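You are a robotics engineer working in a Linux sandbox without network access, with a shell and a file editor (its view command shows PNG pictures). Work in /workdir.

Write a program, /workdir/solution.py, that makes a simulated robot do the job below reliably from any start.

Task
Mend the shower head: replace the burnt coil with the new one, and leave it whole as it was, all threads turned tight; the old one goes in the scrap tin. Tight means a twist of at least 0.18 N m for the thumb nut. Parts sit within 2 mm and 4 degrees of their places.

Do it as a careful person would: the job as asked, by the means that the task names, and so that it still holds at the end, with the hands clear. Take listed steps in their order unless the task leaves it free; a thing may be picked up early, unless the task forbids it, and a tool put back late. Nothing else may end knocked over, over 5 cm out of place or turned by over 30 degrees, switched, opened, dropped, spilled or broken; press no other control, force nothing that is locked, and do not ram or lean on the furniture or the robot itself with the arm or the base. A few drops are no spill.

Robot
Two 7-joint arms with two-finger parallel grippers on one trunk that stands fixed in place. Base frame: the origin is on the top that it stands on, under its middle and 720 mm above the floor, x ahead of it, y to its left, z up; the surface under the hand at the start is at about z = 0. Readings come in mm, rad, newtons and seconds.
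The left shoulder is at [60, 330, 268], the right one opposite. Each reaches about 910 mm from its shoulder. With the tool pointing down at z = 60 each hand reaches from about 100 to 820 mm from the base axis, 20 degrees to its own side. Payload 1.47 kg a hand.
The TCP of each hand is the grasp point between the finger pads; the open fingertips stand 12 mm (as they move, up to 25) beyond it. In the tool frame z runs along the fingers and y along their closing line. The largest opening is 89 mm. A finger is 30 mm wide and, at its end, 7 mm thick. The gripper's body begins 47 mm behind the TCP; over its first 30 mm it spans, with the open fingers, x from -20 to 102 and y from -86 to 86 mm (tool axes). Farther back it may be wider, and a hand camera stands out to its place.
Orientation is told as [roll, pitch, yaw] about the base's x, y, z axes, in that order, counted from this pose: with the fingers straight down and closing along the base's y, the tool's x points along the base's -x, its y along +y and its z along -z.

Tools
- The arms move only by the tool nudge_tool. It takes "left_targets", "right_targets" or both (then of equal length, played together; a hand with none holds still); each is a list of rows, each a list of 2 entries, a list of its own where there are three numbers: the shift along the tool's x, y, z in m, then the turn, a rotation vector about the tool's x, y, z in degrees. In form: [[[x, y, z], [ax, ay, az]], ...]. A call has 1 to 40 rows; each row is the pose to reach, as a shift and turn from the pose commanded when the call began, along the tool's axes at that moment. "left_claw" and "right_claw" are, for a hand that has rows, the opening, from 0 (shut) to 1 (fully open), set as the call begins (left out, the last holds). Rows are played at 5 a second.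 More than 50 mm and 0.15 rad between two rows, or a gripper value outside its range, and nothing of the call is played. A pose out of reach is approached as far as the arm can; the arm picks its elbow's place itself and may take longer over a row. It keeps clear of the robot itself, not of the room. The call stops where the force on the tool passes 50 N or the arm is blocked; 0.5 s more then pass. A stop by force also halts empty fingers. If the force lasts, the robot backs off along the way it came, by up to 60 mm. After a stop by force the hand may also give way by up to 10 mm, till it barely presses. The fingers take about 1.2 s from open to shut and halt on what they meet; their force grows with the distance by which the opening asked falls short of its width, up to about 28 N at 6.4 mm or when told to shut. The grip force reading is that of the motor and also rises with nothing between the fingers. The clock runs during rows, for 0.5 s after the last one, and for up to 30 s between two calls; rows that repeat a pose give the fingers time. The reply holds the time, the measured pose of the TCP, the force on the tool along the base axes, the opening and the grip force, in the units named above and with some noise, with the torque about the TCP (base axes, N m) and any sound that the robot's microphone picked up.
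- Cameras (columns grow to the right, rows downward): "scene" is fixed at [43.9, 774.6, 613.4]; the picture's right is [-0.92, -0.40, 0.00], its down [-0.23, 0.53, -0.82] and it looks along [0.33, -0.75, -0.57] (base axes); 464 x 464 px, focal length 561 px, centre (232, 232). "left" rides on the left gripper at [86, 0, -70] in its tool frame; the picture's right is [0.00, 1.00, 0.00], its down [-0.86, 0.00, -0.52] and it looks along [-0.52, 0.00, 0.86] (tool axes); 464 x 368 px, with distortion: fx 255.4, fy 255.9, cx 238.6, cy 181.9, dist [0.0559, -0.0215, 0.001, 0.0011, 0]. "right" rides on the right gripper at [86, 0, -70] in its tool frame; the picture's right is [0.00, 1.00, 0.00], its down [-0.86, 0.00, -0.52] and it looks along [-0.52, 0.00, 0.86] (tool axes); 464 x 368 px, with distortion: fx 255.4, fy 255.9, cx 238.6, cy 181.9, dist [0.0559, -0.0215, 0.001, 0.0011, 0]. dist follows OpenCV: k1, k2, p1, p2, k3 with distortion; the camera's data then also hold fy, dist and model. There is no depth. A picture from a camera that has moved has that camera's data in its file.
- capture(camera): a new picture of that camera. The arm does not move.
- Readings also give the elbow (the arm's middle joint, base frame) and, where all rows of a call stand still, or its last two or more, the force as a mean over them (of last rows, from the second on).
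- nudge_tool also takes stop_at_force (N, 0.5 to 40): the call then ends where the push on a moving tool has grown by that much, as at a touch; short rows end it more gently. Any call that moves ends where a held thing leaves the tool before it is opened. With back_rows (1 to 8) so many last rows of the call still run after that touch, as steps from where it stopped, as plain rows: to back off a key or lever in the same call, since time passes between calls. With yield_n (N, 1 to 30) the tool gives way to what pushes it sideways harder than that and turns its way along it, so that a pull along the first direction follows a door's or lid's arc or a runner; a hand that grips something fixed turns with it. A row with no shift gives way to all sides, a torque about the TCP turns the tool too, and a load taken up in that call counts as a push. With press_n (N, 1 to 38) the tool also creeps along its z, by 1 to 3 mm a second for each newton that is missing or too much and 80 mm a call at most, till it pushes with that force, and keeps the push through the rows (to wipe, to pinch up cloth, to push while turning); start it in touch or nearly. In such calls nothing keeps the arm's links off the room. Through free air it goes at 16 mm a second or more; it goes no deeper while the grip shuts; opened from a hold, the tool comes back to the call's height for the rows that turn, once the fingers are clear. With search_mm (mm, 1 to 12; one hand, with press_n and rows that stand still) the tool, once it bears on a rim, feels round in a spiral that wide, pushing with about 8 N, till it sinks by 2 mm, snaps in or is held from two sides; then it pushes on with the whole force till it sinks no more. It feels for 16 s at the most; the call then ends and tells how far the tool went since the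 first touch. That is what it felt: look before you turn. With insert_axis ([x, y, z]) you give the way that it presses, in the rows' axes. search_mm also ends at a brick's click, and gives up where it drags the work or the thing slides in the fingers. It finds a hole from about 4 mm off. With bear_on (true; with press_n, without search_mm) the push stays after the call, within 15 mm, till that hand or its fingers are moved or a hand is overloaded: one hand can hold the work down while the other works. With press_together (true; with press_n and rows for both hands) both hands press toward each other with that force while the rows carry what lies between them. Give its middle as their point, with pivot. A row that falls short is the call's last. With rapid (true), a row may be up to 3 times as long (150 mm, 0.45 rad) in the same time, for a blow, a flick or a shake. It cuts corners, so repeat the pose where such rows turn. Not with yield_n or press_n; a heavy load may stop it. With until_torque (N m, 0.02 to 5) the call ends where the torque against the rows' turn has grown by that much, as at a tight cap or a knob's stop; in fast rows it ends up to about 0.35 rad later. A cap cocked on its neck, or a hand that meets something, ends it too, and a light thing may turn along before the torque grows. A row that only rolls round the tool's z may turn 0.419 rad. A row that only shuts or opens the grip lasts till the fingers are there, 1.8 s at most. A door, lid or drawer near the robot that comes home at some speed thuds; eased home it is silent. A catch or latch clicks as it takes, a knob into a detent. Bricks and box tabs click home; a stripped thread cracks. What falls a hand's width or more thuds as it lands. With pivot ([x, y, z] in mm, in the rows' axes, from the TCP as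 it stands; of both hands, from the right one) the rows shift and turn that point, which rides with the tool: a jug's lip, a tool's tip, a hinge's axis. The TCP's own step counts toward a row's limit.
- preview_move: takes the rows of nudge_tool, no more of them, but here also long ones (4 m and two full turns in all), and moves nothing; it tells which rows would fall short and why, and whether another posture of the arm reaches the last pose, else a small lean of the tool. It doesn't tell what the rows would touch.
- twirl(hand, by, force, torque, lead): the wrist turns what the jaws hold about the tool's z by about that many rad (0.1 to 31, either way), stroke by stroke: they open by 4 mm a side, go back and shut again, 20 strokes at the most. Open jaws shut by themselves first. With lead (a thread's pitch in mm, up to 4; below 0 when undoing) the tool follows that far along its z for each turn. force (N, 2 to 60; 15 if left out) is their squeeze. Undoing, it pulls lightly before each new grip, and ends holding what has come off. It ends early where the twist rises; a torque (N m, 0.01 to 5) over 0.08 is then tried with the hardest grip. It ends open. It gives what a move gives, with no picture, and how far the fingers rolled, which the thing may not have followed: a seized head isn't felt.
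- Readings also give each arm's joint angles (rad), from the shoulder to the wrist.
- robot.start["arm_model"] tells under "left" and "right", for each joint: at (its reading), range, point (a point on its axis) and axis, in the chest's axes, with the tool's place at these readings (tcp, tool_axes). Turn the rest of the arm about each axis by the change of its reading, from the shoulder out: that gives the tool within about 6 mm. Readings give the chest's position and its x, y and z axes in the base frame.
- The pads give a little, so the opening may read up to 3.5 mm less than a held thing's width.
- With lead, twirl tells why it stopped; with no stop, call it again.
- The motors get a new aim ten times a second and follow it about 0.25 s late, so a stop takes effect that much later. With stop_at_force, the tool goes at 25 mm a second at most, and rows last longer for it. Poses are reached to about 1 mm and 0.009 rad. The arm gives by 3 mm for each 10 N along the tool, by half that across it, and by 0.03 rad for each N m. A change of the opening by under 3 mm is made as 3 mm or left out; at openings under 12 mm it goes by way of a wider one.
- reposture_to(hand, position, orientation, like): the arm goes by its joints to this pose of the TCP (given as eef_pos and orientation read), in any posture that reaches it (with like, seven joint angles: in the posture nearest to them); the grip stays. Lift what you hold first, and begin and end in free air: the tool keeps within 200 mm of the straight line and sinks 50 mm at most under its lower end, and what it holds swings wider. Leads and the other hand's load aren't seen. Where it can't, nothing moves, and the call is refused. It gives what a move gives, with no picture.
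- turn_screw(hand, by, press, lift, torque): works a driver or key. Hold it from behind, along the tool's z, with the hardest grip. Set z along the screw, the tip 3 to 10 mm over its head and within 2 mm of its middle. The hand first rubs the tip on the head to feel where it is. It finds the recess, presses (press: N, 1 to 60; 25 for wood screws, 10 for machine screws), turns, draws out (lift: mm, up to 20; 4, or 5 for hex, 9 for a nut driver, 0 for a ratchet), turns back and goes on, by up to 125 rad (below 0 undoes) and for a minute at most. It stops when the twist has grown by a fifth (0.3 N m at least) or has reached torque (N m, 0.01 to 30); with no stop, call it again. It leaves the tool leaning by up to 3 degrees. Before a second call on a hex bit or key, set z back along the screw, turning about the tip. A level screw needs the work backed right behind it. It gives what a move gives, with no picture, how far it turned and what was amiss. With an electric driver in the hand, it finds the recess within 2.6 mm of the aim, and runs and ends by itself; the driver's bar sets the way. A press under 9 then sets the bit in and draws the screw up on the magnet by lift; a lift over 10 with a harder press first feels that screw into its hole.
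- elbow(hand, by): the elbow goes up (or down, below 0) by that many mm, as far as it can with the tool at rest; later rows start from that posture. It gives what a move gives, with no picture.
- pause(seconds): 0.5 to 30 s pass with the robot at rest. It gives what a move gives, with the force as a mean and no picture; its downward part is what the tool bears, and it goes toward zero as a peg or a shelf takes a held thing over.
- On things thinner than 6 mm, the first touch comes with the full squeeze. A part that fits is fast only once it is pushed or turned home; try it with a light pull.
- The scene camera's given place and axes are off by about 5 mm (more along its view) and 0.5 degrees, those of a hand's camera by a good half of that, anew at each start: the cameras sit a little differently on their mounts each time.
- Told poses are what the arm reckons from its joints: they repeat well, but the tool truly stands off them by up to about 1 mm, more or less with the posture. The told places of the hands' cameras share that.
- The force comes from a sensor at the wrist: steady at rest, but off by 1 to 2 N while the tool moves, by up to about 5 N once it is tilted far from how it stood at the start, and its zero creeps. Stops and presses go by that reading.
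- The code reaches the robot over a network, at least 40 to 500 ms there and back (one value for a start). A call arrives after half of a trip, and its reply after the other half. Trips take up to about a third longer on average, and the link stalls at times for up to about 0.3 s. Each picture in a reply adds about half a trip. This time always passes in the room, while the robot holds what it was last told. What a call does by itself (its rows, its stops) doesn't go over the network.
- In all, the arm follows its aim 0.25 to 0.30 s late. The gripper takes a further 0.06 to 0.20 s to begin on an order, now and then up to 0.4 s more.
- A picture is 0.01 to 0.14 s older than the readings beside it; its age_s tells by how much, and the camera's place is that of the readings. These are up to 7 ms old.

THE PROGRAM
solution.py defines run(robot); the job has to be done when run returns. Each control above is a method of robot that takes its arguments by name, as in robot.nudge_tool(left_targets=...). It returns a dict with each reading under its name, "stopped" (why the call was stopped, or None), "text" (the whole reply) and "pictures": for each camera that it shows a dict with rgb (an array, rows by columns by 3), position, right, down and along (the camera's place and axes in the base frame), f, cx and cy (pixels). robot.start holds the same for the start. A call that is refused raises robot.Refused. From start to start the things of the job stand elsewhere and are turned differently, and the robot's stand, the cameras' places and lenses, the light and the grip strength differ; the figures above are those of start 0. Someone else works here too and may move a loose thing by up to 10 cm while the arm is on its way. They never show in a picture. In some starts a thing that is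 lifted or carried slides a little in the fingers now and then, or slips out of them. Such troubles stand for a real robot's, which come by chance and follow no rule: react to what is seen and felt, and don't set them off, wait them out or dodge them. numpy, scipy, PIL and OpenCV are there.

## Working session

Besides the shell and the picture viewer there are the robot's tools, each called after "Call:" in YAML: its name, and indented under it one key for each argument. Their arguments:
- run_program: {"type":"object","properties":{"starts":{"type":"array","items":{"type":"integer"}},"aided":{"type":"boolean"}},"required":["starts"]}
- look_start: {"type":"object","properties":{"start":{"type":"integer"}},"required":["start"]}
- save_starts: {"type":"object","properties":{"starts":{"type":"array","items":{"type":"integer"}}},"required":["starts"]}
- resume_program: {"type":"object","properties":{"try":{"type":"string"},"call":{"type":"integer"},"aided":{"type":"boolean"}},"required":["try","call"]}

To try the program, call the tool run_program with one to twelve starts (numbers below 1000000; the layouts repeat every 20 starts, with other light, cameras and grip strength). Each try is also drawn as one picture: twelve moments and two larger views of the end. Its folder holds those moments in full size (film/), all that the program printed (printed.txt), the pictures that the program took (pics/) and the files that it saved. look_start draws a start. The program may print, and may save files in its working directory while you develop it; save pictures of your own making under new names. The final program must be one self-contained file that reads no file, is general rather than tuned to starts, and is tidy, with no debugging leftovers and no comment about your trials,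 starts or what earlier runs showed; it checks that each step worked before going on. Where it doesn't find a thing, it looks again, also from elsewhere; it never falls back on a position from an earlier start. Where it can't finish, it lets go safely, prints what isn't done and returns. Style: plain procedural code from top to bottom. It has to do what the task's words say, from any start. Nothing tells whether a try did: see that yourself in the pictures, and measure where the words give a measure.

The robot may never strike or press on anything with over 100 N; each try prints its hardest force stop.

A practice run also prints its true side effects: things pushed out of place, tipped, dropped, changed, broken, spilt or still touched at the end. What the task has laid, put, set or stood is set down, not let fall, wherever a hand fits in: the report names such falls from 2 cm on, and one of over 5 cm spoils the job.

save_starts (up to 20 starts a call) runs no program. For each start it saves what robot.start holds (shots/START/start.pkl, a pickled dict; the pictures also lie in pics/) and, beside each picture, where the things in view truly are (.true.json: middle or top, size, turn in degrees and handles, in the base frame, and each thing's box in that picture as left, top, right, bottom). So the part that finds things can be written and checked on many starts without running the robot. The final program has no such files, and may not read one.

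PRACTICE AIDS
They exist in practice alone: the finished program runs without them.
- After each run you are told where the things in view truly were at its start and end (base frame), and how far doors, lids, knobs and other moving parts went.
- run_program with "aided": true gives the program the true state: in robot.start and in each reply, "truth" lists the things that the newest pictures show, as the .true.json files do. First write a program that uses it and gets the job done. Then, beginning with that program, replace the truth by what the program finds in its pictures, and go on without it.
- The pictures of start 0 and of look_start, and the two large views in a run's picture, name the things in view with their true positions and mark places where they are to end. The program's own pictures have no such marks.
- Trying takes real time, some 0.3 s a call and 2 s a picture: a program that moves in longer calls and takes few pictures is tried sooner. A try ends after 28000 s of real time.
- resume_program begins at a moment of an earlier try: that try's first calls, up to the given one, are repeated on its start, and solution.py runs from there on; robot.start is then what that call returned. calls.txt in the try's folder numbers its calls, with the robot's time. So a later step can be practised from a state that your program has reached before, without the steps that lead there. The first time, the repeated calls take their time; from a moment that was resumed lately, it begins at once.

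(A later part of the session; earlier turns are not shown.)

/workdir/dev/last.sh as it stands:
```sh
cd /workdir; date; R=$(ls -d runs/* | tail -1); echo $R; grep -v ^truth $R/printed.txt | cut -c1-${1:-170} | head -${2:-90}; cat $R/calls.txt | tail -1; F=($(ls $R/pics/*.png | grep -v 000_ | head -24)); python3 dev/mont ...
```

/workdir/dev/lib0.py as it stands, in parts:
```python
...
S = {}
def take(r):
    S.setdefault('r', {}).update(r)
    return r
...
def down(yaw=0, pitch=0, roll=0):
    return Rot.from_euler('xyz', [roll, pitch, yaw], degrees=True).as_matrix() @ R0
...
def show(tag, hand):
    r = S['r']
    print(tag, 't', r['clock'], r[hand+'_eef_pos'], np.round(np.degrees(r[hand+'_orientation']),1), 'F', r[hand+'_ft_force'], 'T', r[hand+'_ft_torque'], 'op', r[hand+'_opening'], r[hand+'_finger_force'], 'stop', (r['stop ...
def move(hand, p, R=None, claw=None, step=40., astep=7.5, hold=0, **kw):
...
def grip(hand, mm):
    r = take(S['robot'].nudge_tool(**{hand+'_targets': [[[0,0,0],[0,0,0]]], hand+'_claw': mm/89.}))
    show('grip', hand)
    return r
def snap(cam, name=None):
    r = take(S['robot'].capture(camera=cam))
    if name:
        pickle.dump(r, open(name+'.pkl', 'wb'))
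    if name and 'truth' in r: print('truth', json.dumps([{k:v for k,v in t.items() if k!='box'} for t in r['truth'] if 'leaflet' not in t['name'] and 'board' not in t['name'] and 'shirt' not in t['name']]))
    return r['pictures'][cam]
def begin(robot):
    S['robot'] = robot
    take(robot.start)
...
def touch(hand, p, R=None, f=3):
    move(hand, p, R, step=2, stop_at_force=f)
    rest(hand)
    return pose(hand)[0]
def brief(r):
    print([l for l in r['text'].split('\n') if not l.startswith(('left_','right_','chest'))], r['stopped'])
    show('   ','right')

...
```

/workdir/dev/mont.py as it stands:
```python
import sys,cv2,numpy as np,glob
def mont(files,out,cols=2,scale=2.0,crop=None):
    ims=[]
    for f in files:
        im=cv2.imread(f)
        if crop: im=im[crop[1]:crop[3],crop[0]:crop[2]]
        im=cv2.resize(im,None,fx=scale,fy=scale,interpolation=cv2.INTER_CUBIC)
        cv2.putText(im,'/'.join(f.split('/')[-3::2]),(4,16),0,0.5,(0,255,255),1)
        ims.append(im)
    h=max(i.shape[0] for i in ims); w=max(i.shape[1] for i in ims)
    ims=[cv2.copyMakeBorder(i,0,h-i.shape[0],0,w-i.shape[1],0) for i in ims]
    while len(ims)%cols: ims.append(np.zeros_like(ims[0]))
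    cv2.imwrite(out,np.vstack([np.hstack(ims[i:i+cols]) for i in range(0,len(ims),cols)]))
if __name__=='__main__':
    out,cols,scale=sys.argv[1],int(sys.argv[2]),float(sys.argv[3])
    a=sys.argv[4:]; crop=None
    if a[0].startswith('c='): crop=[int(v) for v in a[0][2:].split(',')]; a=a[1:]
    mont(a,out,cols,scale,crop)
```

Call:
resume_program:
  try: "runs/007_start0"
  call: 135
  aided: true

```text
start 0: the program ran to its end; ended at 499 s after 46 calls; force stops 0; side effects: shower coil is still touched; picture: runs/009_start0/film.png
truly, at the start (base frame, mm): spray plate middle [225.0, -110.0, 103.0], turned -90.0 degrees; new coil middle [195.0, 52.0, 27.0], turned -32.0 degrees; thumb nut middle [225.0, -110.0, 137.0], turned -90.0 degrees; scrap tin top [230.0, 295.0, 13.0], turned -90.0 degrees; shower head leaflet middle [563.0, 109.0, 133.0], turned -89.0 degrees; shower repair board middle [285.0, 60.0, 5.0], turned -90.0 degrees; shower head body middle [249.0, -140.0, 74.0], turned -90.0 degrees; scrap tin middle [230.0, 295.0, 23.0], turned -90.0 degrees
truly, at the end (base frame, mm): heating chamber middle [371.0, -220.0, 35.0], turned -89.0 degrees; spray plate middle [349.0, 60.0, 35.0], turned -90.0 degrees; new coil middle [225.0, -110.0, 88.0], turned 90.0 degrees; thumb nut middle [380.0, -130.0, 17.0], turned -89.0 degrees; scrap tin top [230.0, 295.0, 13.0], turned -90.0 degrees; shower head body middle [249.0, -140.0, 74.0], turned -90.0 degrees; shower repair board middle [285.0, 60.0, 5.0], turned -90.0 degrees; shower head leaflet middle [563.0, 109.0, 133.0], turned -89.0 degrees; scrap tin middle [230.0, 295.0, 23.0], turned -90.0 degrees
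0.01] op 34.4 28.2 stop  q7 -1.539
move t 480.2 [224.0, -109.9, 160.0] [ 0.   0.  -0.1] F [0.9, -0.2, 0.2] T [0.03, 0.05, 0.02] op 34.4 27.8 stop stopped in row 2 (right hand): the force on the tool changed by as much as was asked; the commanded pose now l q7 -1.534
rest t 481.7 [224.0, -109.9, 159.9] [ 0.   0.  -0.1] F [0.5, 0.4, 0.0] T [-0.04, 0.02, 0.02] op 34.4 27.3 stop  q7 -1.534
move t 483.3 [224.5, -109.4, 159.5] [ 0.   0.  -0.1] F [0.9, -0.6, 0.1] T [-0.01, 0.05, 0.02] op 34.4 28.2 stop stopped in row 2 (right hand): the force on the tool changed by as much as was asked; the commanded pose now l q7 -1.536
rest t 484.7 [224.4, -109.3, 160.2] [ 0.   0.  -0.1] F [0.4, 0.0, -0.1] T [0.01, 0.06, 0.02] op 34.4 28.3 stop  q7 -1.536
move t 486.4 [224.2, -111.2, 160.1] [0.  0.  0.4] F [0.3, 1.1, -0.2] T [0.03, 0.08, 0.02] op 34.4 28.1 stop stopped in row 2 (right hand): the force on the tool changed by as much as was asked; the commanded pose now l q7 -1.548
rest t 487.9 [224.2, -111.2, 160.1] [0.  0.  0.4] F [0.3, 1.2, -0.2] T [0.0, 0.07, 0.02] op 34.4 28.5 stop  q7 -1.548
move t 489.6 [224.8, -109.9, 160.0] [ 0.   0.  -0.1] F [0.4, 0.2, -0.3] T [-0.02, 0.05, 0.02] op 34.4 28.0 stop  q7 -1.539
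move t 496.2 [225.0, -110.0, 109.9] [ 0.   0.  -0.1] F [-0.2, -0.4, 1.2] T [0.02, 0.04, 0.02] op 34.4 28.0 stop stopped in row 28 (right hand): the force on the tool changed by as much as was asked; the commanded pose now  q7 -1.517
rest t 497.7 [225.0, -110.0, 109.9] [ 0.   0.  -0.1] F [0.0, -0.3, 0.9] T [0.0, 0.07, 0.02] op 34.4 27.9 stop  q7 -1.517
truth [{"name": "heating chamber", "centre": [371.0, -220.0, 35.0], "size": [54.0, 54.0, 52.0], "yaw": -89.0, "tilt": 0, "foot_top_z": [9.0, 61.0]}, {"name": "spray plate", "centre": [349.0, 60.0, 35.0], "size": [116.0, 116.0, 51.0], "yaw": -90.0, "tilt": 0, "foot_top_z": [9.0, 60.0]}, {"name": "new coil", "centre": [225.0, -110.0, 88.0], "size": [36.0, 33.0, 36.0], "yaw": 90.0, "tilt": 0, "foot_top_z": [70.0, 106.0]}, {"name": "thumb nut", "centre": [380.0, -130.0, 17.0], "size": [30.0, 30.0, 16.0], "yaw": -89.0, "tilt": 0, "foot_top_z": [9.0, 25.0]}, {"name": "scrap tin", "top": [230.0, 295.0, 13.0], "size": [108.0, 88.0], "yaw": -90.0}, {"name": "shower head body", "centre": [249.0, -140.0, 74.0], "size": [230.0, 164.0, 129.0], "yaw": -90.0, "tilt": 0, "foot_top_z": [9.0, 138.0]}, {"name": "scrap tin", "centre": [230.0, 295.0, 23.0], "size": [120.0, 100.0, 28.0], "yaw": -90.0, "tilt": 0, "foot_top_z": [9.0, 37.0]}]
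```

```bash
cd /workdir; bash dev/last.sh 420;  grep -o '{"name": "new[^}]*}' $(ls -d runs/* | tail -1)/printed.txt
```

```text
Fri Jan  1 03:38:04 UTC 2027
runs/009_start0
move t 422.1 [299.7, 520.8, 399.4] [-0.3 -0.1  0.1] F [0.3, -0.9, 0.3] T [0.15, 0.05, 0.0] op 88.8 0.0 stop  q7 -2.847
move t 425.7 [261.1, -0.6, 220.4] [ 0.1 -0.1 -0.1] F [0.6, 0.1, -0.2] T [0.0, 0.08, 0.02] op 34.4 28.0 stop  q7 -1.902
preview [230, 295, 200] {'stopped': None, 'text': 'right hand would fall short: row 8 (row 8: the arm would meet the other arm; short by 17.0 mm and 0.0 rad; no clear posture reaches the last pose from here; it does with the tool turned by [0.192, 0.192, 0.0] rad about the base axes)', 'right hand would fall short': 'row 8 (row 8: the arm would meet the other arm; short by 17.0 mm and 0.0 rad; no clear posture reache
preview [230, 295, 200] {'stopped': None, 'text': 'every row is in reach', 'every row is in reach': ''}
preview [230, 295, 200] {'stopped': None, 'text': 'every row is in reach', 'every row is in reach': ''}
preview [230, 295, 200] {'stopped': None, 'text': 'every row is in reach', 'every row is in reach': ''}
move t 430.1 [230.9, 278.4, 200.6] [ 0.1  0.1 -0.2] F [0.5, 0.1, 0.1] T [0.0, 0.05, 0.01] op 34.4 28.4 stop  q7 -2.032
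     ['right hand out of reach, approached as far as the arm can: row 8 (row 8: the arm would meet the other arm; short by 17.0 mm and 0.0 rad)']
move t 432.9 [229.8, 294.6, 200.2] [-0.1  0.2 50.2] F [0.6, 0.1, -0.2] T [-0.02, 0.08, 0.01] op 34.4 27.6 stop  q7 -2.855
clock: 432.9
left_eef_pos: [299.7, 520.1, 400.2]
left_orientation: [0.0, 0.0, 0.002]
left_ft_force: [0.2, -0.5, 0.6]
left_mean force: [0.17, -0.43, 0.55]
left_ft_torque: [0.08, 0.03, -0.01]
left_opening: 88.8
left_finger_force: 0.1
left_joint angles: [1.047, -1.175, -0.679, 1.95, -0.749, 2.124, -2.847]
left_elbow: [-39.0, 566.8, 419.1]
right_eef_pos: [229.8, 294.6, 200.2]
right_orientation: [-0.002, 0.003, 0.876]
right_ft_force: [0.6, 0.1, -0.2]
right_mean force: [0.53, 0.0, -0.23]
right_ft_torque: [-0.02, 0.08, 0.01]
right_opening: 34.4
right_finger_force: 27.6
right_joint angles: [1.576, 0.702, -0.436, 1.18, 0.286, 1.321, -2.855]
right_elbow: [81.0, -103.9, 461.0]
right joints allow a turn about the tool's z of: [0.698, -0.175]
chest position: [-0.1, -0.1, 268.1]
chest axes: [[1.0, 0.0, 0.0], [0.0, 1.0, 0.0], [0.0, 0.0, 1.0]]
move t 435.8 [230.3, 294.9, 61.8] [ 0.  -0.2 50.1] F [0.3, 0.0, -0.2] T [0.0, 0.04, 0.01] op 34.4 27.9 stop  q7 -2.894
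move t 438.1 [229.7, 294.9, 52.4] [ 0.  -0.2 50.1] F [0.5, 0.1, 1.1] T [0.0, 0.04, 0.01] op 34.4 27.9 stop stopped in row 7 (right hand): the force on the tool changed by as much as was asked; the commanded pose now l q7 -2.894
rest t 439.5 [229.7, 294.9, 52.4] [ 0.  -0.2 50.1] F [0.5, 0.1, 1.0] T [0.01, 0.05, 0.01] op 34.4 28.2 stop  q7 -2.894
grip t 441.2 [229.6, 294.9, 52.3] [ 0.  -0.2 50.1] F [0.3, 0.1, 0.7] T [0.0, 0.04, 0.01] op 50.4 0.1 stop  q7 -2.894
move t 443.1 [230.9, 295.8, 130.5] [-0.1  0.1 49.6] F [0.3, 0.3, 0.5] T [-0.04, 0.04, 0.01] op 50.4 0.0 stop  q7 -2.85
move t 447.2 [260.2, 99.9, 158.5] [0.2 0.  0.2] F [0.5, 0.2, 0.6] T [-0.02, 0.07, 0.02] op 50.4 0.1 stop  q7 -2.087
preview [195, 52, 130] {'stopped': None, 'text': 'every row is in reach', 'every row is in reach': ''}
move t 452.6 [195.3, 51.8, 130.8] [-1.000e-01 -1.000e-01 -1.218e+02] F [0.7, 0.2, 0.5] T [-0.02, 0.09, 0.01] op 50.4 0.0 stop  q7 0.274
move t 455.0 [195.6, 51.5, 80.3] [ 0.000e+00 -1.000e-01 -1.223e+02] F [0.0, 0.2, 0.7] T [-0.03, -0.01, 0.02] op 50.4 0.1 stop  q7 0.176
move t 457.4 [194.7, 51.9, 48.7] [-1.000e-01 -1.000e-01 -1.217e+02] F [0.5, 0.2, 0.8] T [-0.03, 0.06, 0.01] op 50.4 0.1 stop  q7 0.077
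grip t 459.8 [194.8, 51.9, 48.8] [ 0.000e+00 -1.000e-01 -1.218e+02] F [0.6, 0.3, 0.9] T [-0.06, 0.03, 0.02] op 34.4 27.9 stop  q7 0.079
move t 462.6 [194.1, 52.2, 200.0] [-1.000e-01 -1.000e-01 -1.218e+02] F [0.4, 0.2, 0.0] T [-0.04, 0.06, 0.01] op 34.4 28.0 stop  q7 0.347
move t 467.4 [224.5, -109.9, 200.3] [-0.1 -0.4 -0.3] F [0.2, 0.1, 0.0] T [-0.01, 0.03, 0.02] op 34.4 28.2 stop  q7 -1.541
move t 469.6 [225.3, -109.8, 182.4] [0.2 0.3 0.2] F [0.2, 0.0, 0.1] T [0.01, 0.04, 0.02] op 34.4 28.5 stop  q7 -1.553
move t 473.9 [225.2, -109.7, 159.7] [-0.1  0.  -0.2] F [0.3, 0.0, -0.3] T [0.0, 0.05, 0.02] op 34.4 27.8 stop  q7 -1.536
rest t 475.5 [225.1, -109.6, 159.9] [ 0.   0.  -0.1] F [0.3, 0.1, -0.1] T [-0.01, 0.05, 0.02] op 34.4 28.0 stop  q7 -1.536
move t 477.0 [225.5, -110.3, 160.3] [ 0.   0.  -0.1] F [-0.3, 0.3, 0.1] T [-0.01, 0.06, 0.01] op 34.4 28.0 stop stopped in row 2 (right hand): the force on the tool changed by as much as was asked; the commanded pose now l q7 -1.538
rest t 478.5 [225.5, -110.4, 160.1] [-0.1  0.  -0.1] F [0.2, 0.1, 0.1] T [-0.02, 0.06, 0.01] op 34.4 28.2 stop  q7 -1.539
move t 480.2 [224.0, -109.9, 160.0] [ 0.   0.  -0.1] F [0.9, -0.2, 0.2] T [0.03, 0.05, 0.02] op 34.4 27.8 stop stopped in row 2 (right hand): the force on the tool changed by as much as was asked; the commanded pose now l q7 -1.534
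rest t 481.7 [224.0, -109.9, 159.9] [ 0.   0.  -0.1] F [0.5, 0.4, 0.0] T [-0.04, 0.02, 0.02] op 34.4 27.3 stop  q7 -1.534
move t 483.3 [224.5, -109.4, 159.5] [ 0.   0.  -0.1] F [0.9, -0.6, 0.1] T [-0.01, 0.05, 0.02] op 34.4 28.2 stop stopped in row 2 (right hand): the force on the tool changed by as much as was asked; the commanded pose now l q7 -1.536
rest t 484.7 [224.4, -109.3, 160.2] [ 0.   0.  -0.1] F [0.4, 0.0, -0.1] T [0.01, 0.06, 0.02] op 34.4 28.3 stop  q7 -1.536
move t 486.4 [224.2, -111.2, 160.1] [0.  0.  0.4] F [0.3, 1.1, -0.2] T [0.03, 0.08, 0.02] op 34.4 28.1 stop stopped in row 2 (right hand): the force on the tool changed by as much as was asked; the commanded pose now l q7 -1.548
rest t 487.9 [224.2, -111.2, 160.1] [0.  0.  0.4] F [0.3, 1.2, -0.2] T [0.0, 0.07, 0.02] op 34.4 28.5 stop  q7 -1.548
move t 489.6 [224.8, -109.9, 160.0] [ 0.   0.  -0.1] F [0.4, 0.2, -0.3] T [-0.02, 0.05, 0.02] op 34.4 28.0 stop  q7 -1.539
move t 496.2 [225.0, -110.0, 109.9] [ 0.   0.  -0.1] F [-0.2, -0.4, 1.2] T [0.02, 0.04, 0.02] op 34.4 28.0 stop stopped in row 28 (right hand): the force on the tool changed by as much as was asked; the commanded pose now  q7 -1.517
rest t 497.7 [225.0, -110.0, 109.9] [ 0.   0.  -0.1] F [0.0, -0.3, 0.9] T [0.0, 0.07, 0.02] op 34.4 27.9 stop  q7 -1.517
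181 498.2 s capture
{"name": "new coil", "centre": [195.0, 52.0, 27.0], "size": [36.0, 33.0, 36.0], "yaw": -32.0, "tilt": 0, "foot_top_z": [9.0, 45.0]}
{"name": "new coil", "centre": [195.0, 52.0, 27.0], "size": [36.0, 33.0, 36.0], "yaw": -32.0, "tilt": 0, "foot_top_z": [9.0, 45.0]}
{"name": "new coil", "centre": [225.0, -110.0, 179.0], "size": [36.0, 33.0, 36.0], "yaw": 90.0, "tilt": 0, "foot_top_z": [161.0, 197.0]}
{"name": "new coil", "centre": [225.0, -110.0, 88.0], "size": [36.0, 33.0, 36.0], "yaw": 90.0, "tilt": 0, "foot_top_z": [70.0, 106.0]}
```

View /workdir/pics/m1.png

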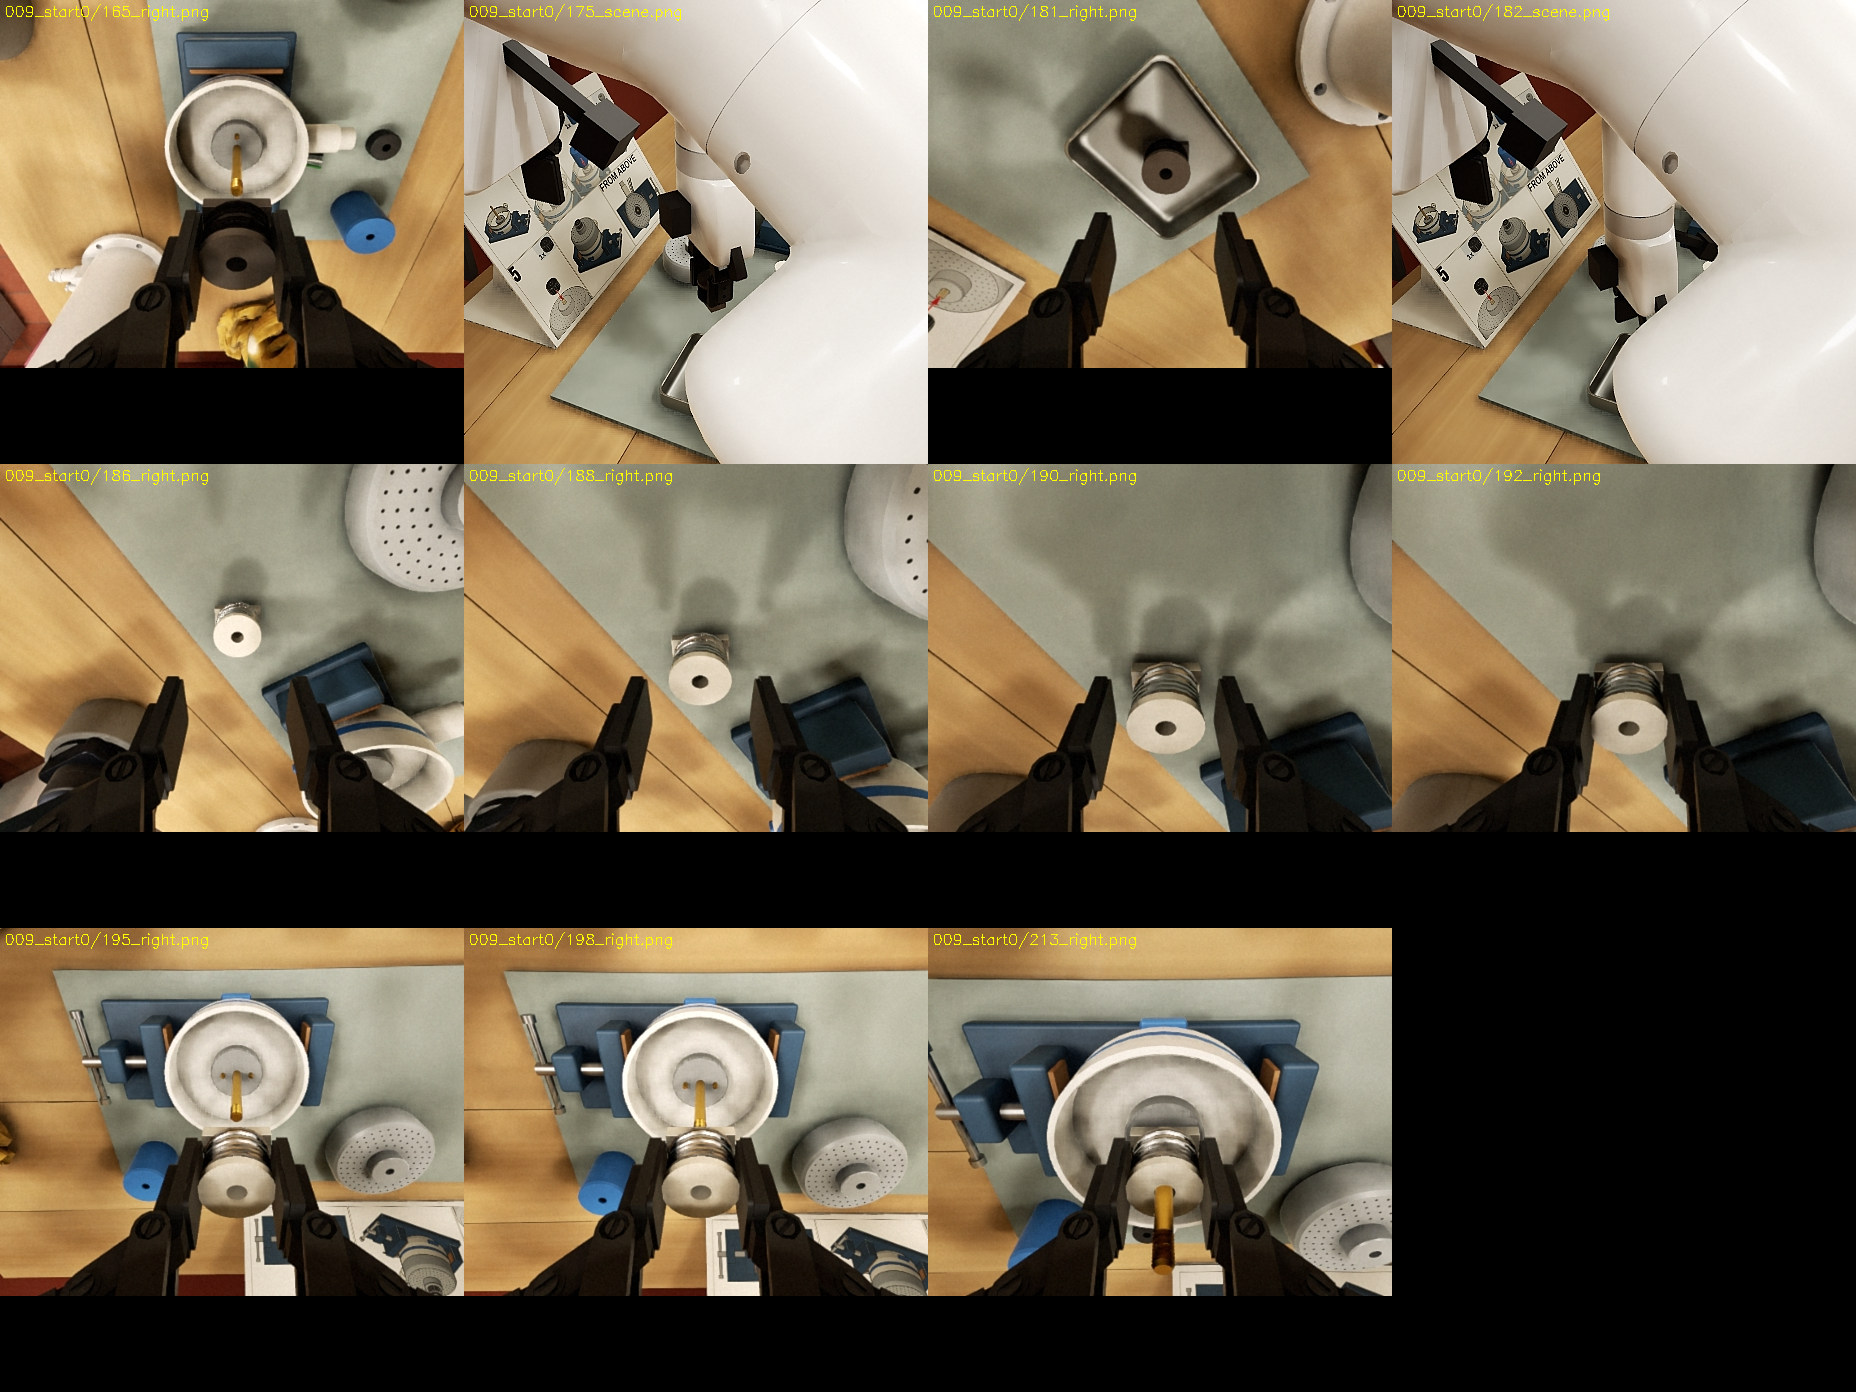

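```bash
cd /workdir; cat > dev/e7.py <<'E'
def wiggle(H,z):
    for d in ([3,0],[-3,0],[0,3],[0,-3]):
        move(H,[225+d[0],-110+d[1],z],down(0),step=0.5,stop_at_force=3)
    move(H,[225,-110,z],down(0),hold=2)
def run(robot):
    begin(robot)
    take(robot.pause(seconds=0.5))
    H='right'
    for i in range(9):
        take(robot.nudge_tool(right_targets=[[[0,0,0.001],[0,0,0]]]*3)); show('push',H)
    snap(H,'a')
    for i in range(3):
        take(robot.nudge_tool(right_targets=[[[0,0,-0.003],[0,0,0]]]*3)); show('pull',H)
        if S['r']['right_ft_force'][2]<3: break
    grip(H,50)
    move(H,[225,-110,220],down(0))
    snap(H,'a')
    move(H,[371,-220,220],down(0),claw=72/89)
    move(H,[371,-220,68],down(0),hold=2)
    grip(H,0)
    move(H,[371,-220,215],down(0))
    move(H,[225,-110,215],down(0),hold=2)
    snap(H,'a')
    move(H,[225,-110,152],down(0),hold=2,step=10)
    touch(H,[225,-110,138],down(0))
    wiggle(H,138)
    touch(H,[225,-110,110],down(0),f=5)
    snap(H,'a')
    grip(H,72)
    move(H,[225,-110,220],down(0))
    move(H,[349.3,60,220],down(0),claw=60/89)
    move(H,[349.3,60,72.5],down(0),hold=2)
    grip(H,0)
    move(H,[349.3,60,215],down(0))
    move(H,[225,-110,215],down(0),hold=2)
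    snap(H,'a')
    move(H,[225,-110,172],down(0),hold=2,step=10)
    touch(H,[225,-110,156],down(0))
    wiggle(H,156)
    touch(H,[225,-110,135],down(0),f=5)
    snap(H,'a')
    grip(H,60)
    move(H,[225,-110,200],down(0))
    move(H,[380,-130,200],down(0),claw=50/89)
    move(H,[380,-130,36.5],down(0),hold=2)
    grip(H,0)
    move(H,[380,-130,200],down(0))
    move(H,[225,-110,175],down(0),hold=2)
    snap(H,'a')
    touch(H,[225,-110,155],down(0),f=3)
    snap(H,'a')
    for i in range(5):
        r=take(robot.twirl(hand='right', by=31, force=25, lead=1.25, torque=0.3))
        brief(r)
        snap(H,'a')
        if r['stopped']: break
E
cat dev/lib0.py dev/e7.py > solution.py
cat > dev/tr.py <<'E'
import sys,json
for l in open(sys.argv[1]):
    if l.startswith('truth'):
        try: T=json.loads(l[6:])
        except Exception: continue
        print('  '.join(f"{t['name']} {t['centre']} y{t['yaw']} t{t['tilt']}" for t in T if 'centre' in t and t['name'] in ('new coil','burnt coil','thumb nut','spray plate','heating chamber')))
E
```

```text
(no output)
```

Call:
resume_program:
  try: "runs/009_start0"
  call: 181
  aided: true

```text
start 0: the program ran to its end; ended at 779 s after 70 calls; force stops 0; side effects: none; picture: runs/010_start0/film.png
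truly, at the start (base frame, mm): spray plate middle [225.0, -110.0, 103.0], turned -90.0 degrees; new coil middle [195.0, 52.0, 27.0], turned -32.0 degrees; thumb nut middle [225.0, -110.0, 137.0], turned -90.0 degrees; scrap tin top [230.0, 295.0, 13.0], turned -90.0 degrees; shower head leaflet middle [563.0, 109.0, 133.0], turned -89.0 degrees; shower repair board middle [285.0, 60.0, 5.0], turned -90.0 degrees; shower head body middle [249.0, -140.0, 74.0], turned -90.0 degrees; scrap tin middle [230.0, 295.0, 23.0], turned -90.0 degrees
truly, at the end (base frame, mm): spray plate middle [224.0, -110.0, 103.0], turned -90.0 degrees; new coil middle [225.0, -110.0, 87.0], turned 90.0 degrees; thumb nut middle [225.0, -110.0, 137.0], turned -92.0 degrees; scrap tin top [230.0, 295.0, 13.0], turned -90.0 degrees; shower head body middle [249.0, -140.0, 74.0], turned -90.0 degrees; shower repair board middle [285.0, 60.0, 5.0], turned -90.0 degrees; shower head leaflet middle [563.0, 109.0, 133.0], turned -89.0 degrees; scrap tin middle [230.0, 295.0, 23.0], turned -90.0 degrees
 "heating chamber", "centre": [225.0, -110.0, 85.0], "size": [54.0, 54.0, 52.0], "yaw": -88.0, "tilt": 0, "foot_top_z": [59.0, 111.0]}, {"name": "spray plate", "centre": [224.0, -110.0, 103.0], "size": [116.0, 116.0, 51.0], "yaw": -90.0, "tilt": 0, "foot_top_z": [78.0, 129.0]}, {"name": "new coil", "centre": [225.0, -110.0, 87.0], "size": [36.0, 33.0, 36.0], "yaw": 90.0, "tilt": 0, "foot_top_z": [69.0, 105.0]}, {"name": "thumb nut", "centre": [225.0, -110.0, 137.0], "size": [30.0, 30.0, 16.0], "yaw": -68.0, "tilt": 0, "foot_top_z": [129.0, 145.0]}, {"name": "burnt coil", "centre": [230.0, 295.0, 31.0], "size": [36.0, 33.0, 36.0], "yaw": -40.0, "tilt": 0, "foot_top_z": [13.0, 49.0]}, {"name":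 "scrap tin", "top": [230.0, 295.0, 13.0], "size": [108.0, 88.0], "yaw": -90.0}, {"name": "shower head body", "centre": [249.0, -140.0, 74.0], "size": [230.0, 164.0, 129.0], "yaw": -90.0, "tilt": 0, "foot_top_z": [9.0, 138.0]}, {"name": "scrap tin", "centre": [230.0, 295.0, 23.0], "size": [120.0, 100.0, 28.0], "yaw": -90.0, "tilt": 0, "foot_top_z": [9.0, 37.0]}]
['clock: 778.2', 'fingers rolled: 0.349', 'strokes: 2', 'stopped: the twist at the wrist rose to the torque asked for'] the twist at the wrist rose to the torque asked for
    t 778.2 [225.1, -109.6, 156.2] [0.000e+00 1.000e-01 1.639e+02] F [0.3, 0.1, 0.4] T [0.0, 0.05, 0.01] op 45.1 0.0 stop the twist at the wrist rose to the torque asked for q7 0.895
truth [{"name": "heating chamber", "centre": [225.0, -110.0, 85.0], "size": [54.0, 54.0, 52.0], "yaw": -88.0, "tilt": 0, "foot_top_z": [59.0, 111.0]}, {"name": "spray plate", "centre": [224.0, -110.0, 103.0], "size": [116.0, 116.0, 51.0], "yaw": -90.0, "tilt": 0, "foot_top_z": [78.0, 129.0]}, {"name": "new coil", "centre": [225.0, -110.0, 87.0], "size": [36.0, 33.0, 36.0], "yaw": 90.0, "tilt": 0, "foot_top_z": [69.0, 105.0]}, {"name": "thumb nut", "centre": [225.0, -110.0, 137.0], "size": [30.0, 30.0, 16.0], "yaw": -92.0, "tilt": 0, "foot_top_z": [129.0, 145.0]}, {"name": "burnt coil", "centre": [230.0, 295.0, 31.0], "size": [36.0, 33.0, 36.0], "yaw": -40.0, "tilt": 0, "foot_top_z": [13.0, 49.0]}, {"name": "scrap tin", "top": [230.0, 295.0, 13.0], "size": [108.0, 88.0], "yaw": -90.0}, {"name": "shower head body", "centre": [249.0, -140.0, 74.0], "size": [230.0, 164.0, 129.0], "yaw": -90.0, "tilt": 0, "foot_top_z": [9.0, 138.0]}, {"name": "scrap tin", "centre": [230.0, 295.0, 23.0], "size": [120.0, 100.0, 28.0], "yaw": -90.0, "tilt": 0, "foot_top_z": [9.0, 37.0]}]
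```

```bash
cd /workdir; bash dev/last.sh 150 100;  python3 dev/tr.py $(ls -d runs/* | tail -1)/printed.txt
```

```text
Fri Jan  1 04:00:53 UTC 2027
runs/010_start0
push t 501.4 [225.0, -110.1, 109.9] [ 0.   0.  -0.1] F [-0.5, -1.0, 3.3] T [0.03, 0.07, 0.02] op 34.4 28.2 stop  q7 -1.517
push t 503.1 [225.0, -109.9, 109.9] [ 0.   0.1 -0.1] F [-1.1, -2.0, 6.0] T [-0.01, 0.08, 0.02] op 34.4 27.6 stop  q7 -1.517
push t 504.7 [225.1, -109.8, 109.8] [ 0.   0.1 -0.2] F [-1.6, -2.9, 8.9] T [-0.07, 0.11, 0.02] op 34.4 28.4 stop  q7 -1.517
push t 506.3 [225.3, -110.0, 109.8] [ 0.1  0.1 -0.1] F [-2.9, -2.0, 11.2] T [-0.05, 0.14, 0.02] op 34.4 27.7 stop  q7 -1.518
push t 507.9 [225.4, -109.7, 109.7] [-0.1  0.1 -0.2] F [-3.1, -4.1, 14.1] T [-0.15, 0.14, 0.02] op 34.4 27.3 stop  q7 -1.518
push t 509.6 [225.5, -109.7, 109.6] [ 0.   0.2 -0.1] F [-4.4, -3.7, 16.7] T [-0.12, 0.16, 0.02] op 34.4 28.3 stop  q7 -1.52
push t 511.2 [225.6, -109.6, 109.6] [ 0.   0.2 -0.1] F [-4.2, -3.6, 16.5] T [-0.12, 0.17, 0.02] op 34.4 27.8 stop  q7 -1.52
push t 512.9 [225.0, -109.9, 108.6] [-0.1  0.1 -0.2] F [-4.4, -7.5, 20.4] T [-0.18, 0.16, 0.02] op 34.4 28.3 stop  q7 -1.517
push t 514.5 [225.1, -109.8, 108.5] [-0.1  0.1 -0.2] F [-4.1, -7.0, 20.2] T [-0.19, 0.17, 0.01] op 34.4 27.9 stop  q7 -1.517
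pull t 516.7 [225.2, -109.7, 108.5] [-0.1  0.1 -0.2] F [-3.0, -5.0, 14.8] T [-0.15, 0.14, 0.0] op 34.4 28.4 stop  q7 -1.517
pull t 518.2 [225.2, -109.7, 108.5] [ 0.   0.1 -0.2] F [-1.2, -1.8, 6.3] T [-0.06, 0.09, 0.0] op 34.4 27.8 stop  q7 -1.517
pull t 519.8 [225.1, -109.8, 108.6] [ 0.   0.  -0.2] F [0.8, 0.9, -2.5] T [0.0, 0.05, -0.01] op 34.4 27.7 stop  q7 -1.517
grip t 521.4 [225.3, -109.6, 109.6] [ 0.   0.  -0.2] F [0.7, 0.1, 0.5] T [0.0, 0.1, 0.02] op 50.4 0.1 stop  q7 -1.518
move t 523.0 [224.4, -110.7, 220.1] [ 0.1 -0.1 -0.2] F [0.3, 0.3, 0.0] T [-0.06, 0.05, 0.02] op 50.4 0.1 stop  q7 -1.56
move t 526.4 [371.3, -218.6, 220.3] [0.  0.  0.2] F [0.4, 0.6, 0.4] T [-0.07, 0.07, 0.01] op 72.5 0.0 stop  q7 -1.983
move t 529.3 [371.3, -220.9, 68.4] [0.  0.  0.2] F [0.4, 0.4, 0.6] T [-0.04, 0.06, 0.02] op 72.5 0.0 stop  q7 -1.913
grip t 531.6 [371.8, -220.9, 68.6] [0.1 0.  0.2] F [0.2, 0.6, 0.5] T [-0.02, 0.07, 0.02] op 54.0 27.0 stop  q7 -1.916
move t 533.5 [370.3, -219.9, 214.4] [0.1 0.  0.2] F [0.6, 0.1, -0.2] T [0.0, 0.09, 0.02] op 54.0 26.8 stop  q7 -1.986
move t 535.9 [225.8, -109.3, 214.6] [-0.3  0.  -0.1] F [0.6, 0.3, 0.2] T [-0.03, 0.09, 0.02] op 54.0 27.6 stop  q7 -1.559
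move t 539.4 [225.3, -109.8, 152.1] [-0.3  0.  -0.1] F [0.5, 0.5, 0.1] T [-0.06, 0.08, 0.03] op 54.0 27.2 stop  q7 -1.539
move t 542.2 [225.4, -109.7, 137.6] [ 0.1  0.2 -0.1] F [0.8, 0.1, 0.2] T [-0.03, 0.08, 0.02] op 54.0 27.1 stop  q7 -1.539
rest t 543.8 [225.5, -109.5, 137.9] [ 0.2  0.2 -0.1] F [0.2, 0.2, 0.4] T [-0.01, 0.03, 0.02] op 54.0 27.9 stop  q7 -1.539
move t 546.0 [227.2, -110.6, 137.3] [-0.1 -0.5 -0.1] F [0.0, 0.8, 0.1] T [-0.03, 0.06, 0.02] op 54.0 27.2 stop  q7 -1.536
move t 548.7 [225.5, -109.9, 138.3] [ 0.2  0.2 -0.1] F [0.9, 0.0, -0.3] T [0.01, 0.09, 0.02] op 54.0 26.9 stop stopped in row 8 (right hand): the forc
move t 550.9 [225.5, -109.3, 137.8] [0.2 0.2 0.4] F [0.9, 0.0, -0.1] T [-0.03, 0.08, 0.02] op 54.0 27.0 stop stopped in row 6 (right hand): the force 
move t 553.2 [225.5, -110.6, 138.2] [-0.2 -0.1  0.1] F [0.9, 1.1, 0.1] T [-0.05, 0.08, 0.01] op 54.0 27.1 stop stopped in row 6 (right hand): the forc
move t 554.9 [225.2, -109.9, 138.2] [-0.1 -0.2  0. ] F [3.0, 0.9, 0.1] T [-0.03, 0.04, 0.02] op 54.0 27.0 stop  q7 -1.538
move t 558.5 [225.4, -109.9, 118.6] [ 0.  -0.3  0. ] F [1.0, 0.8, 0.8] T [-0.05, 0.04, 0.02] op 54.0 27.9 stop stopped in row 13 (right hand): the for
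rest t 560.0 [225.4, -110.0, 118.7] [ 0.  -0.3 -0.1] F [3.4, 1.5, -0.4] T [0.03, -0.08, 0.02] op 54.0 27.4 stop  q7 -1.531
grip t 562.3 [224.4, -110.2, 118.7] [-0.2  0.2 -0.1] F [0.6, 0.2, 0.4] T [-0.01, 0.09, 0.02] op 72.0 0.0 stop  q7 -1.534
move t 563.9 [225.0, -110.2, 220.0] [ 0.5 -0.2  0. ] F [0.5, 0.4, 0.0] T [-0.04, 0.09, 0.02] op 72.0 0.0 stop  q7 -1.573
move t 566.2 [349.1, 60.4, 219.2] [-0.4  0.   0. ] F [0.1, 0.3, 0.4] T [-0.02, 0.02, 0.02] op 60.0 0.2 stop  q7 -1.777
move t 568.4 [348.7, 59.5, 72.4] [-0.1 -0.1 -0.1] F [0.4, -0.1, 0.4] T [0.02, 0.06, 0.02] op 60.0 0.0 stop  q7 -1.625
grip t 570.8 [348.6, 59.8, 72.7] [ 0.  -0.1  0. ] F [0.5, 0.4, 0.6] T [-0.05, 0.04, 0.04] op 40.0 26.9 stop  q7 -1.625
move t 572.7 [349.4, 59.8, 214.4] [0.1 0.2 0. ] F [0.6, 0.1, -0.9] T [0.0, 0.1, 0.03] op 40.0 27.2 stop  q7 -1.777
move t 575.4 [226.5, -109.9, 215.3] [-0.2 -0.3 -0.1] F [0.4, 0.4, -0.9] T [-0.04, 0.07, 0.03] op 40.0 26.7 stop  q7 -1.595
move t 578.5 [224.4, -110.2, 171.8] [0.2 0.  0. ] F [0.2, 0.2, -0.8] T [-0.02, 0.02, 0.02] op 40.0 27.3 stop  q7 -1.58
move t 581.2 [224.9, -110.0, 155.2] [0.2 0.  0. ] F [0.6, 0.1, -0.8] T [-0.01, 0.09, 0.02] op 40.0 27.6 stop  q7 -1.578
rest t 582.8 [225.0, -110.0, 155.5] [0.2 0.  0. ] F [0.5, 0.3, -0.7] T [-0.04, 0.07, 0.03] op 40.0 26.8 stop  q7 -1.578
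move t 585.0 [225.9, -109.4, 156.4] [0.1 0.1 0. ] F [0.2, -0.2, -0.7] T [-0.01, 0.1, 0.03] op 40.0 27.2 stop stopped in row 6 (right hand): the force 
move t 587.3 [223.5, -109.9, 156.3] [0.1 0.1 0. ] F [1.2, 0.0, -0.9] T [-0.03, 0.07, 0.02] op 40.0 27.0 stop stopped in row 7 (right hand): the force 
move t 589.8 [224.7, -108.6, 155.4] [-0.3 -0.1  0. ] F [0.7, -0.4, -1.0] T [-0.02, 0.05, 0.02] op 40.0 27.2 stop stopped in row 7 (right hand): the fo
move t 592.3 [224.5, -110.7, 156.0] [-0.3 -0.1  0. ] F [0.4, 0.7, -1.1] T [-0.01, 0.06, 0.03] op 40.0 26.7 stop stopped in row 8 (right hand): the for
move t 594.0 [225.2, -109.6, 155.8] [0.2 0.1 0. ] F [0.4, 0.1, -1.0] T [-0.01, 0.06, 0.02] op 40.0 27.1 stop  q7 -1.585
move t 597.0 [225.1, -109.9, 141.7] [0.1 0.1 0. ] F [0.7, 0.3, 0.4] T [-0.05, 0.03, 0.03] op 40.0 27.5 stop stopped in row 10 (right hand): the force 
rest t 598.5 [224.9, -110.5, 141.4] [0.1 0.1 0. ] F [0.5, 0.3, -0.1] T [-0.07, 0.07, 0.03] op 40.0 27.0 stop  q7 -1.583
grip t 601.0 [224.9, -110.5, 141.3] [0.1 0.1 0. ] F [0.2, 0.4, 0.3] T [-0.04, 0.04, 0.02] op 60.4 0.1 stop  q7 -1.583
move t 602.4 [224.6, -110.2, 199.9] [0.2 0.  0.1] F [0.6, -0.1, 0.3] T [0.02, 0.09, 0.02] op 60.4 0.0 stop  q7 -1.6
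move t 605.0 [379.7, -129.7, 200.3] [-0.2 -0.2  0.1] F [0.6, 0.2, 0.3] T [-0.03, 0.08, 0.03] op 50.4 0.1 stop  q7 -1.916
move t 608.2 [379.7, -129.5, 36.2] [0.1 0.2 0.1] F [0.4, 0.4, 0.3] T [-0.04, 0.06, 0.03] op 50.4 0.1 stop  q7 -1.785
grip t 610.1 [379.7, -129.8, 36.6] [0.  0.2 0. ] F [0.5, 0.4, 0.9] T [-0.09, 0.07, 0.03] op 30.0 27.6 stop  q7 -1.785
move t 612.2 [379.6, -130.7, 200.5] [0.  0.2 0.1] F [0.6, 0.6, 0.1] T [-0.08, 0.08, 0.02] op 30.0 27.4 stop  q7 -1.93
move t 614.3 [225.5, -109.0, 173.6] [ 0.  -0.3  0. ] F [0.4, 0.3, 0.3] T [-0.03, 0.06, 0.02] op 30.0 28.4 stop  q7 -1.593
move t 617.4 [225.0, -109.9, 164.4] [ 0.  -0.3  0. ] F [0.2, 0.1, 0.5] T [-0.06, 0.09, 0.02] op 30.0 27.9 stop stopped in row 7 (right hand): the forc
rest t 618.9 [225.0, -109.9, 164.4] [ 0.  -0.3  0. ] F [0.5, 0.2, 0.2] T [-0.05, 0.08, 0.02] op 30.0 28.1 stop  q7 -1.592
['clock: 688.3', 'fingers rolled: 21.118', 'strokes: 7'] None
    t 688.3 [225.5, -109.7, 159.6] [ 0.6 -0.2 49. ] F [0.3, 0.3, 0.4] T [-0.04, 0.05, 0.03] op 44.9 0.1 stop  q7 2.684
['clock: 753.9', 'fingers rolled: 16.232', 'strokes: 6'] None
    t 753.9 [225.0, -109.5, 156.7] [-0.3 -0.3 18.7] F [0.4, 0.2, 0.8] T [-0.01, 0.04, 0.02] op 44.9 0.1 stop  q7 3.063
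['clock: 778.2', 'fingers rolled: 0.349', 'strokes: 2', 'stopped: the twist at the wrist rose to the torque asked for'] the twist at the wrist rose to
    t 778.2 [225.1, -109.6, 156.2] [0.000e+00 1.000e-01 1.639e+02] F [0.3, 0.1, 0.4] T [0.0, 0.05, 0.01] op 45.1 0.0 stop the twist at the wrist rose 
251 778.6 s capture
heating chamber [371.0, -220.0, 35.0] y-89.0 t0  spray plate [349.0, 61.0, 35.0] y-90.0 t0  new coil [225.0, -110.0, 87.0] y90.0 t0  thumb nut [380.0, -130.0, 17.0] y-89.0 t0  burnt coil [230.0, 295.0, 31.0] y-40.0 t0
heating chamber [371.0, -219.0, 35.0] y-89.0 t0  spray plate [349.0, 61.0, 35.0] y-90.0 t0  new coil [225.0, -110.0, 87.0] y90.0 t0  thumb nut [380.0, -129.0, 17.0] y-89.0 t0  burnt coil [230.0, 295.0, 31.0] y-40.0 t0
heating chamber [225.0, -109.0, 181.0] y-89.0 t0  spray plate [349.0, 61.0, 35.0] y-90.0 t0  new coil [225.0, -110.0, 87.0] y90.0 t0  thumb nut [380.0, -129.0, 17.0] y-89.0 t0  burnt coil [230.0, 295.0, 31.0] y-40.0 t0
heating chamber [224.0, -110.0, 85.0] y-89.0 t0  spray plate [349.0, 61.0, 35.0] y-90.0 t0  new coil [225.0, -110.0, 87.0] y90.0 t0  thumb nut [380.0, -129.0, 17.0] y-89.0 t0  burnt coil [230.0, 295.0, 31.0] y-40.0 t0
heating chamber [225.0, -110.0, 85.0] y-88.0 t0  spray plate [227.0, -110.0, 177.0] y-90.0 t0  new coil [225.0, -110.0, 87.0] y90.0 t0  thumb nut [380.0, -129.0, 17.0] y-89.0 t0  burnt coil [230.0, 295.0, 31.0] y-40.0 t0
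heating chamber [225.0, -110.0, 85.0] y-88.0 t0  spray plate [225.0, -110.0, 103.0] y-90.0 t0  new coil [225.0, -110.0, 87.0] y90.0 t0  thumb nut [380.0, -129.0, 17.0] y-89.0 t0  burnt coil [230.0, 295.0, 31.0] y-40.0 t0
heating chamber [225.0, -110.0, 85.0] y-88.0 t0  spray plate [224.0, -110.0, 103.0] y-90.0 t0  new coil [225.0, -110.0, 87.0] y90.0 t0  thumb nut [226.0, -109.0, 154.0] y-89.0 t1  burnt coil [230.0, 295.0, 31.0] y-40.0 t0
heating chamber [225.0, -110.0, 85.0] y-88.0 t0  spray plate [224.0, -110.0, 103.0] y-90.0 t0  new coil [225.0, -110.0, 87.0] y90.0 t0  thumb nut [225.0, -110.0, 144.0] y-88.0 t0  burnt coil [230.0, 295.0, 31.0] y-40.0 t0
heating chamber [225.0, -110.0, 85.0] y-88.0 t0  spray plate [224.0, -110.0, 103.0] y-90.0 t0  new coil [225.0, -110.0, 87.0] y90.0 t0  thumb nut [225.0, -110.0, 140.0] y141.0 t0  burnt coil [230.0, 295.0, 31.0] y-40.0 t0
heating chamber [225.0, -110.0, 85.0] y-88.0 t0  spray plate [224.0, -110.0, 103.0] y-90.0 t0  new coil [225.0, -110.0, 87.0] y90.0 t0  thumb nut [225.0, -110.0, 137.0] y-68.0 t0  burnt coil [230.0, 295.0, 31.0] y-40.0 t0
heating chamber [225.0, -110.0, 85.0] y-88.0 t0  spray plate [224.0, -110.0, 103.0] y-90.0 t0  new coil [225.0, -110.0, 87.0] y90.0 t0  thumb nut [225.0, -110.0, 137.0] y-92.0 t0  burnt coil [230.0, 295.0, 31.0] y-40.0 t0
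```

```bash
cd /workdir; grep -m2 -o "stopped in row.*" runs/004_start0/printed.txt | cut -c1-400; cat > dev/d1.py <<'E'
import numpy as np, pickle
from scipy.spatial.transform import Rotation as Rot
R0 = np.diag([-1., 1., -1.])
S = {}
def att(yaw, pitch=0.):
    return Rot.from_euler('xyz', [0, pitch, yaw], degrees=True).as_matrix() @ R0
def pose(hand='right'):
    rpy = np.degrees(S[hand+'_orientation'])
    guess = -np.degrees(S[hand+'_joint angles'][6] + 2.0) if hand == 'right' else 0
    yaw = guess + (rpy[2]-guess+180) % 360 - 180
    return np.array(S[hand+'_eef_pos'], float), yaw, rpy[1], Rot.from_euler('xyz', rpy, degrees=True).as_matrix() @ R0
def rows(hand, p, yaw, pitch, n=None):
    p0, y0, t0, R = pose(hand)
    p = np.array(p, float)
    n = n or int(max(1, np.ceil(np.linalg.norm(p-p0)/42), np.ceil(np.hypot(yaw-y0, pitch-t0)/8)))
    out = []
    for i in range(1, n+1):
        k = i/n
        out.append([(R.T@(p-p0)*k/1000).tolist(), Rot.from_matrix(R.T@att(y0+(yaw-y0)*k, t0+(pitch-t0)*k)).as_rotvec(degrees=True).tolist()])
    return out
def go(p, yaw, pitch=0., hand='right', hold=1):
    r = rows(hand, p, yaw, pitch)
    r = (r + [r[-1]]*hold)[:40]
    rep = S['robot'].nudge_tool(**{hand+'_targets': r})
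    S.update(rep)
    q = pose(hand)
    ex = [l for l in rep['text'].split('\n') if not l.startswith(('left_','right_','chest','clock','right joints','left joints'))]
    print('go', np.round(p), yaw, pitch, 'err', np.round(q[0]-p, 1), round(q[1]-yaw, 2), np.round(S[hand+'_joint angles'], 2), ex)
def snap(tag):
    rep = S['robot'].capture(camera='right')
    for t in rep['truth']:
        if 'centre' in t: S['T'][t['name']] = t
    S['log'].append(dict(tag=tag, pic=rep['pictures']['right'], truth=rep['truth'], pose=pose(), opening=S['right_opening']))
def run(robot):
    S.update(robot.start); S['robot'] = robot; S['log'] = []
    S['T'] = {t['name']: t for t in robot.start['truth'] if 'centre' in t}
    go([320, 500, 400], 0, hand='left')
    go([260, 150, 380], 0, 10); snap('survey')
    go([260, -150, 380], 0, 10); snap('survey')
    h = np.array(S['T']['thumb nut']['centre'][:2])
    for yaw, z in ((0, 200), (-90, 190), (-180, 200), (-180, 270)):
        go([*h, z], yaw); snap('head')
    c = np.array(S['T']['new coil']['centre'][:2])
    go([*c, 220], -180); snap('coil')
    go([*c, 130], -180); snap('coil')
    go([*c, 130], -130); snap('coil')
    go([*c, 85], -130); snap('coil')
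    for i in range(3): go([*c, 85], -130)
    go([*c, 200], -130)
    t = np.array(S['T']['scrap tin']['centre'][:2])
    go([*t, 200], -160); snap('tin')
    pickle.dump(S['log'], open('log.pkl', 'wb'))
E
cp dev/d1.py solution.py
```

```text
stopped in row 13 (right hand): the force on the tool changed by as much as was asked; the commanded pose now lies on the row's line, as far along as the tool got [] q [1.049, 0.262, -0.154, 2.41, 0.087, 0.475, -2.32]
stopped in row 9 (right hand): the force on the tool changed by as much as was asked; the commanded pose now lies on the row's line, as far along as the tool got [] q [1.038, 0.244, -0.147, 2.407, 0.075, 0.494, -2.311]
```

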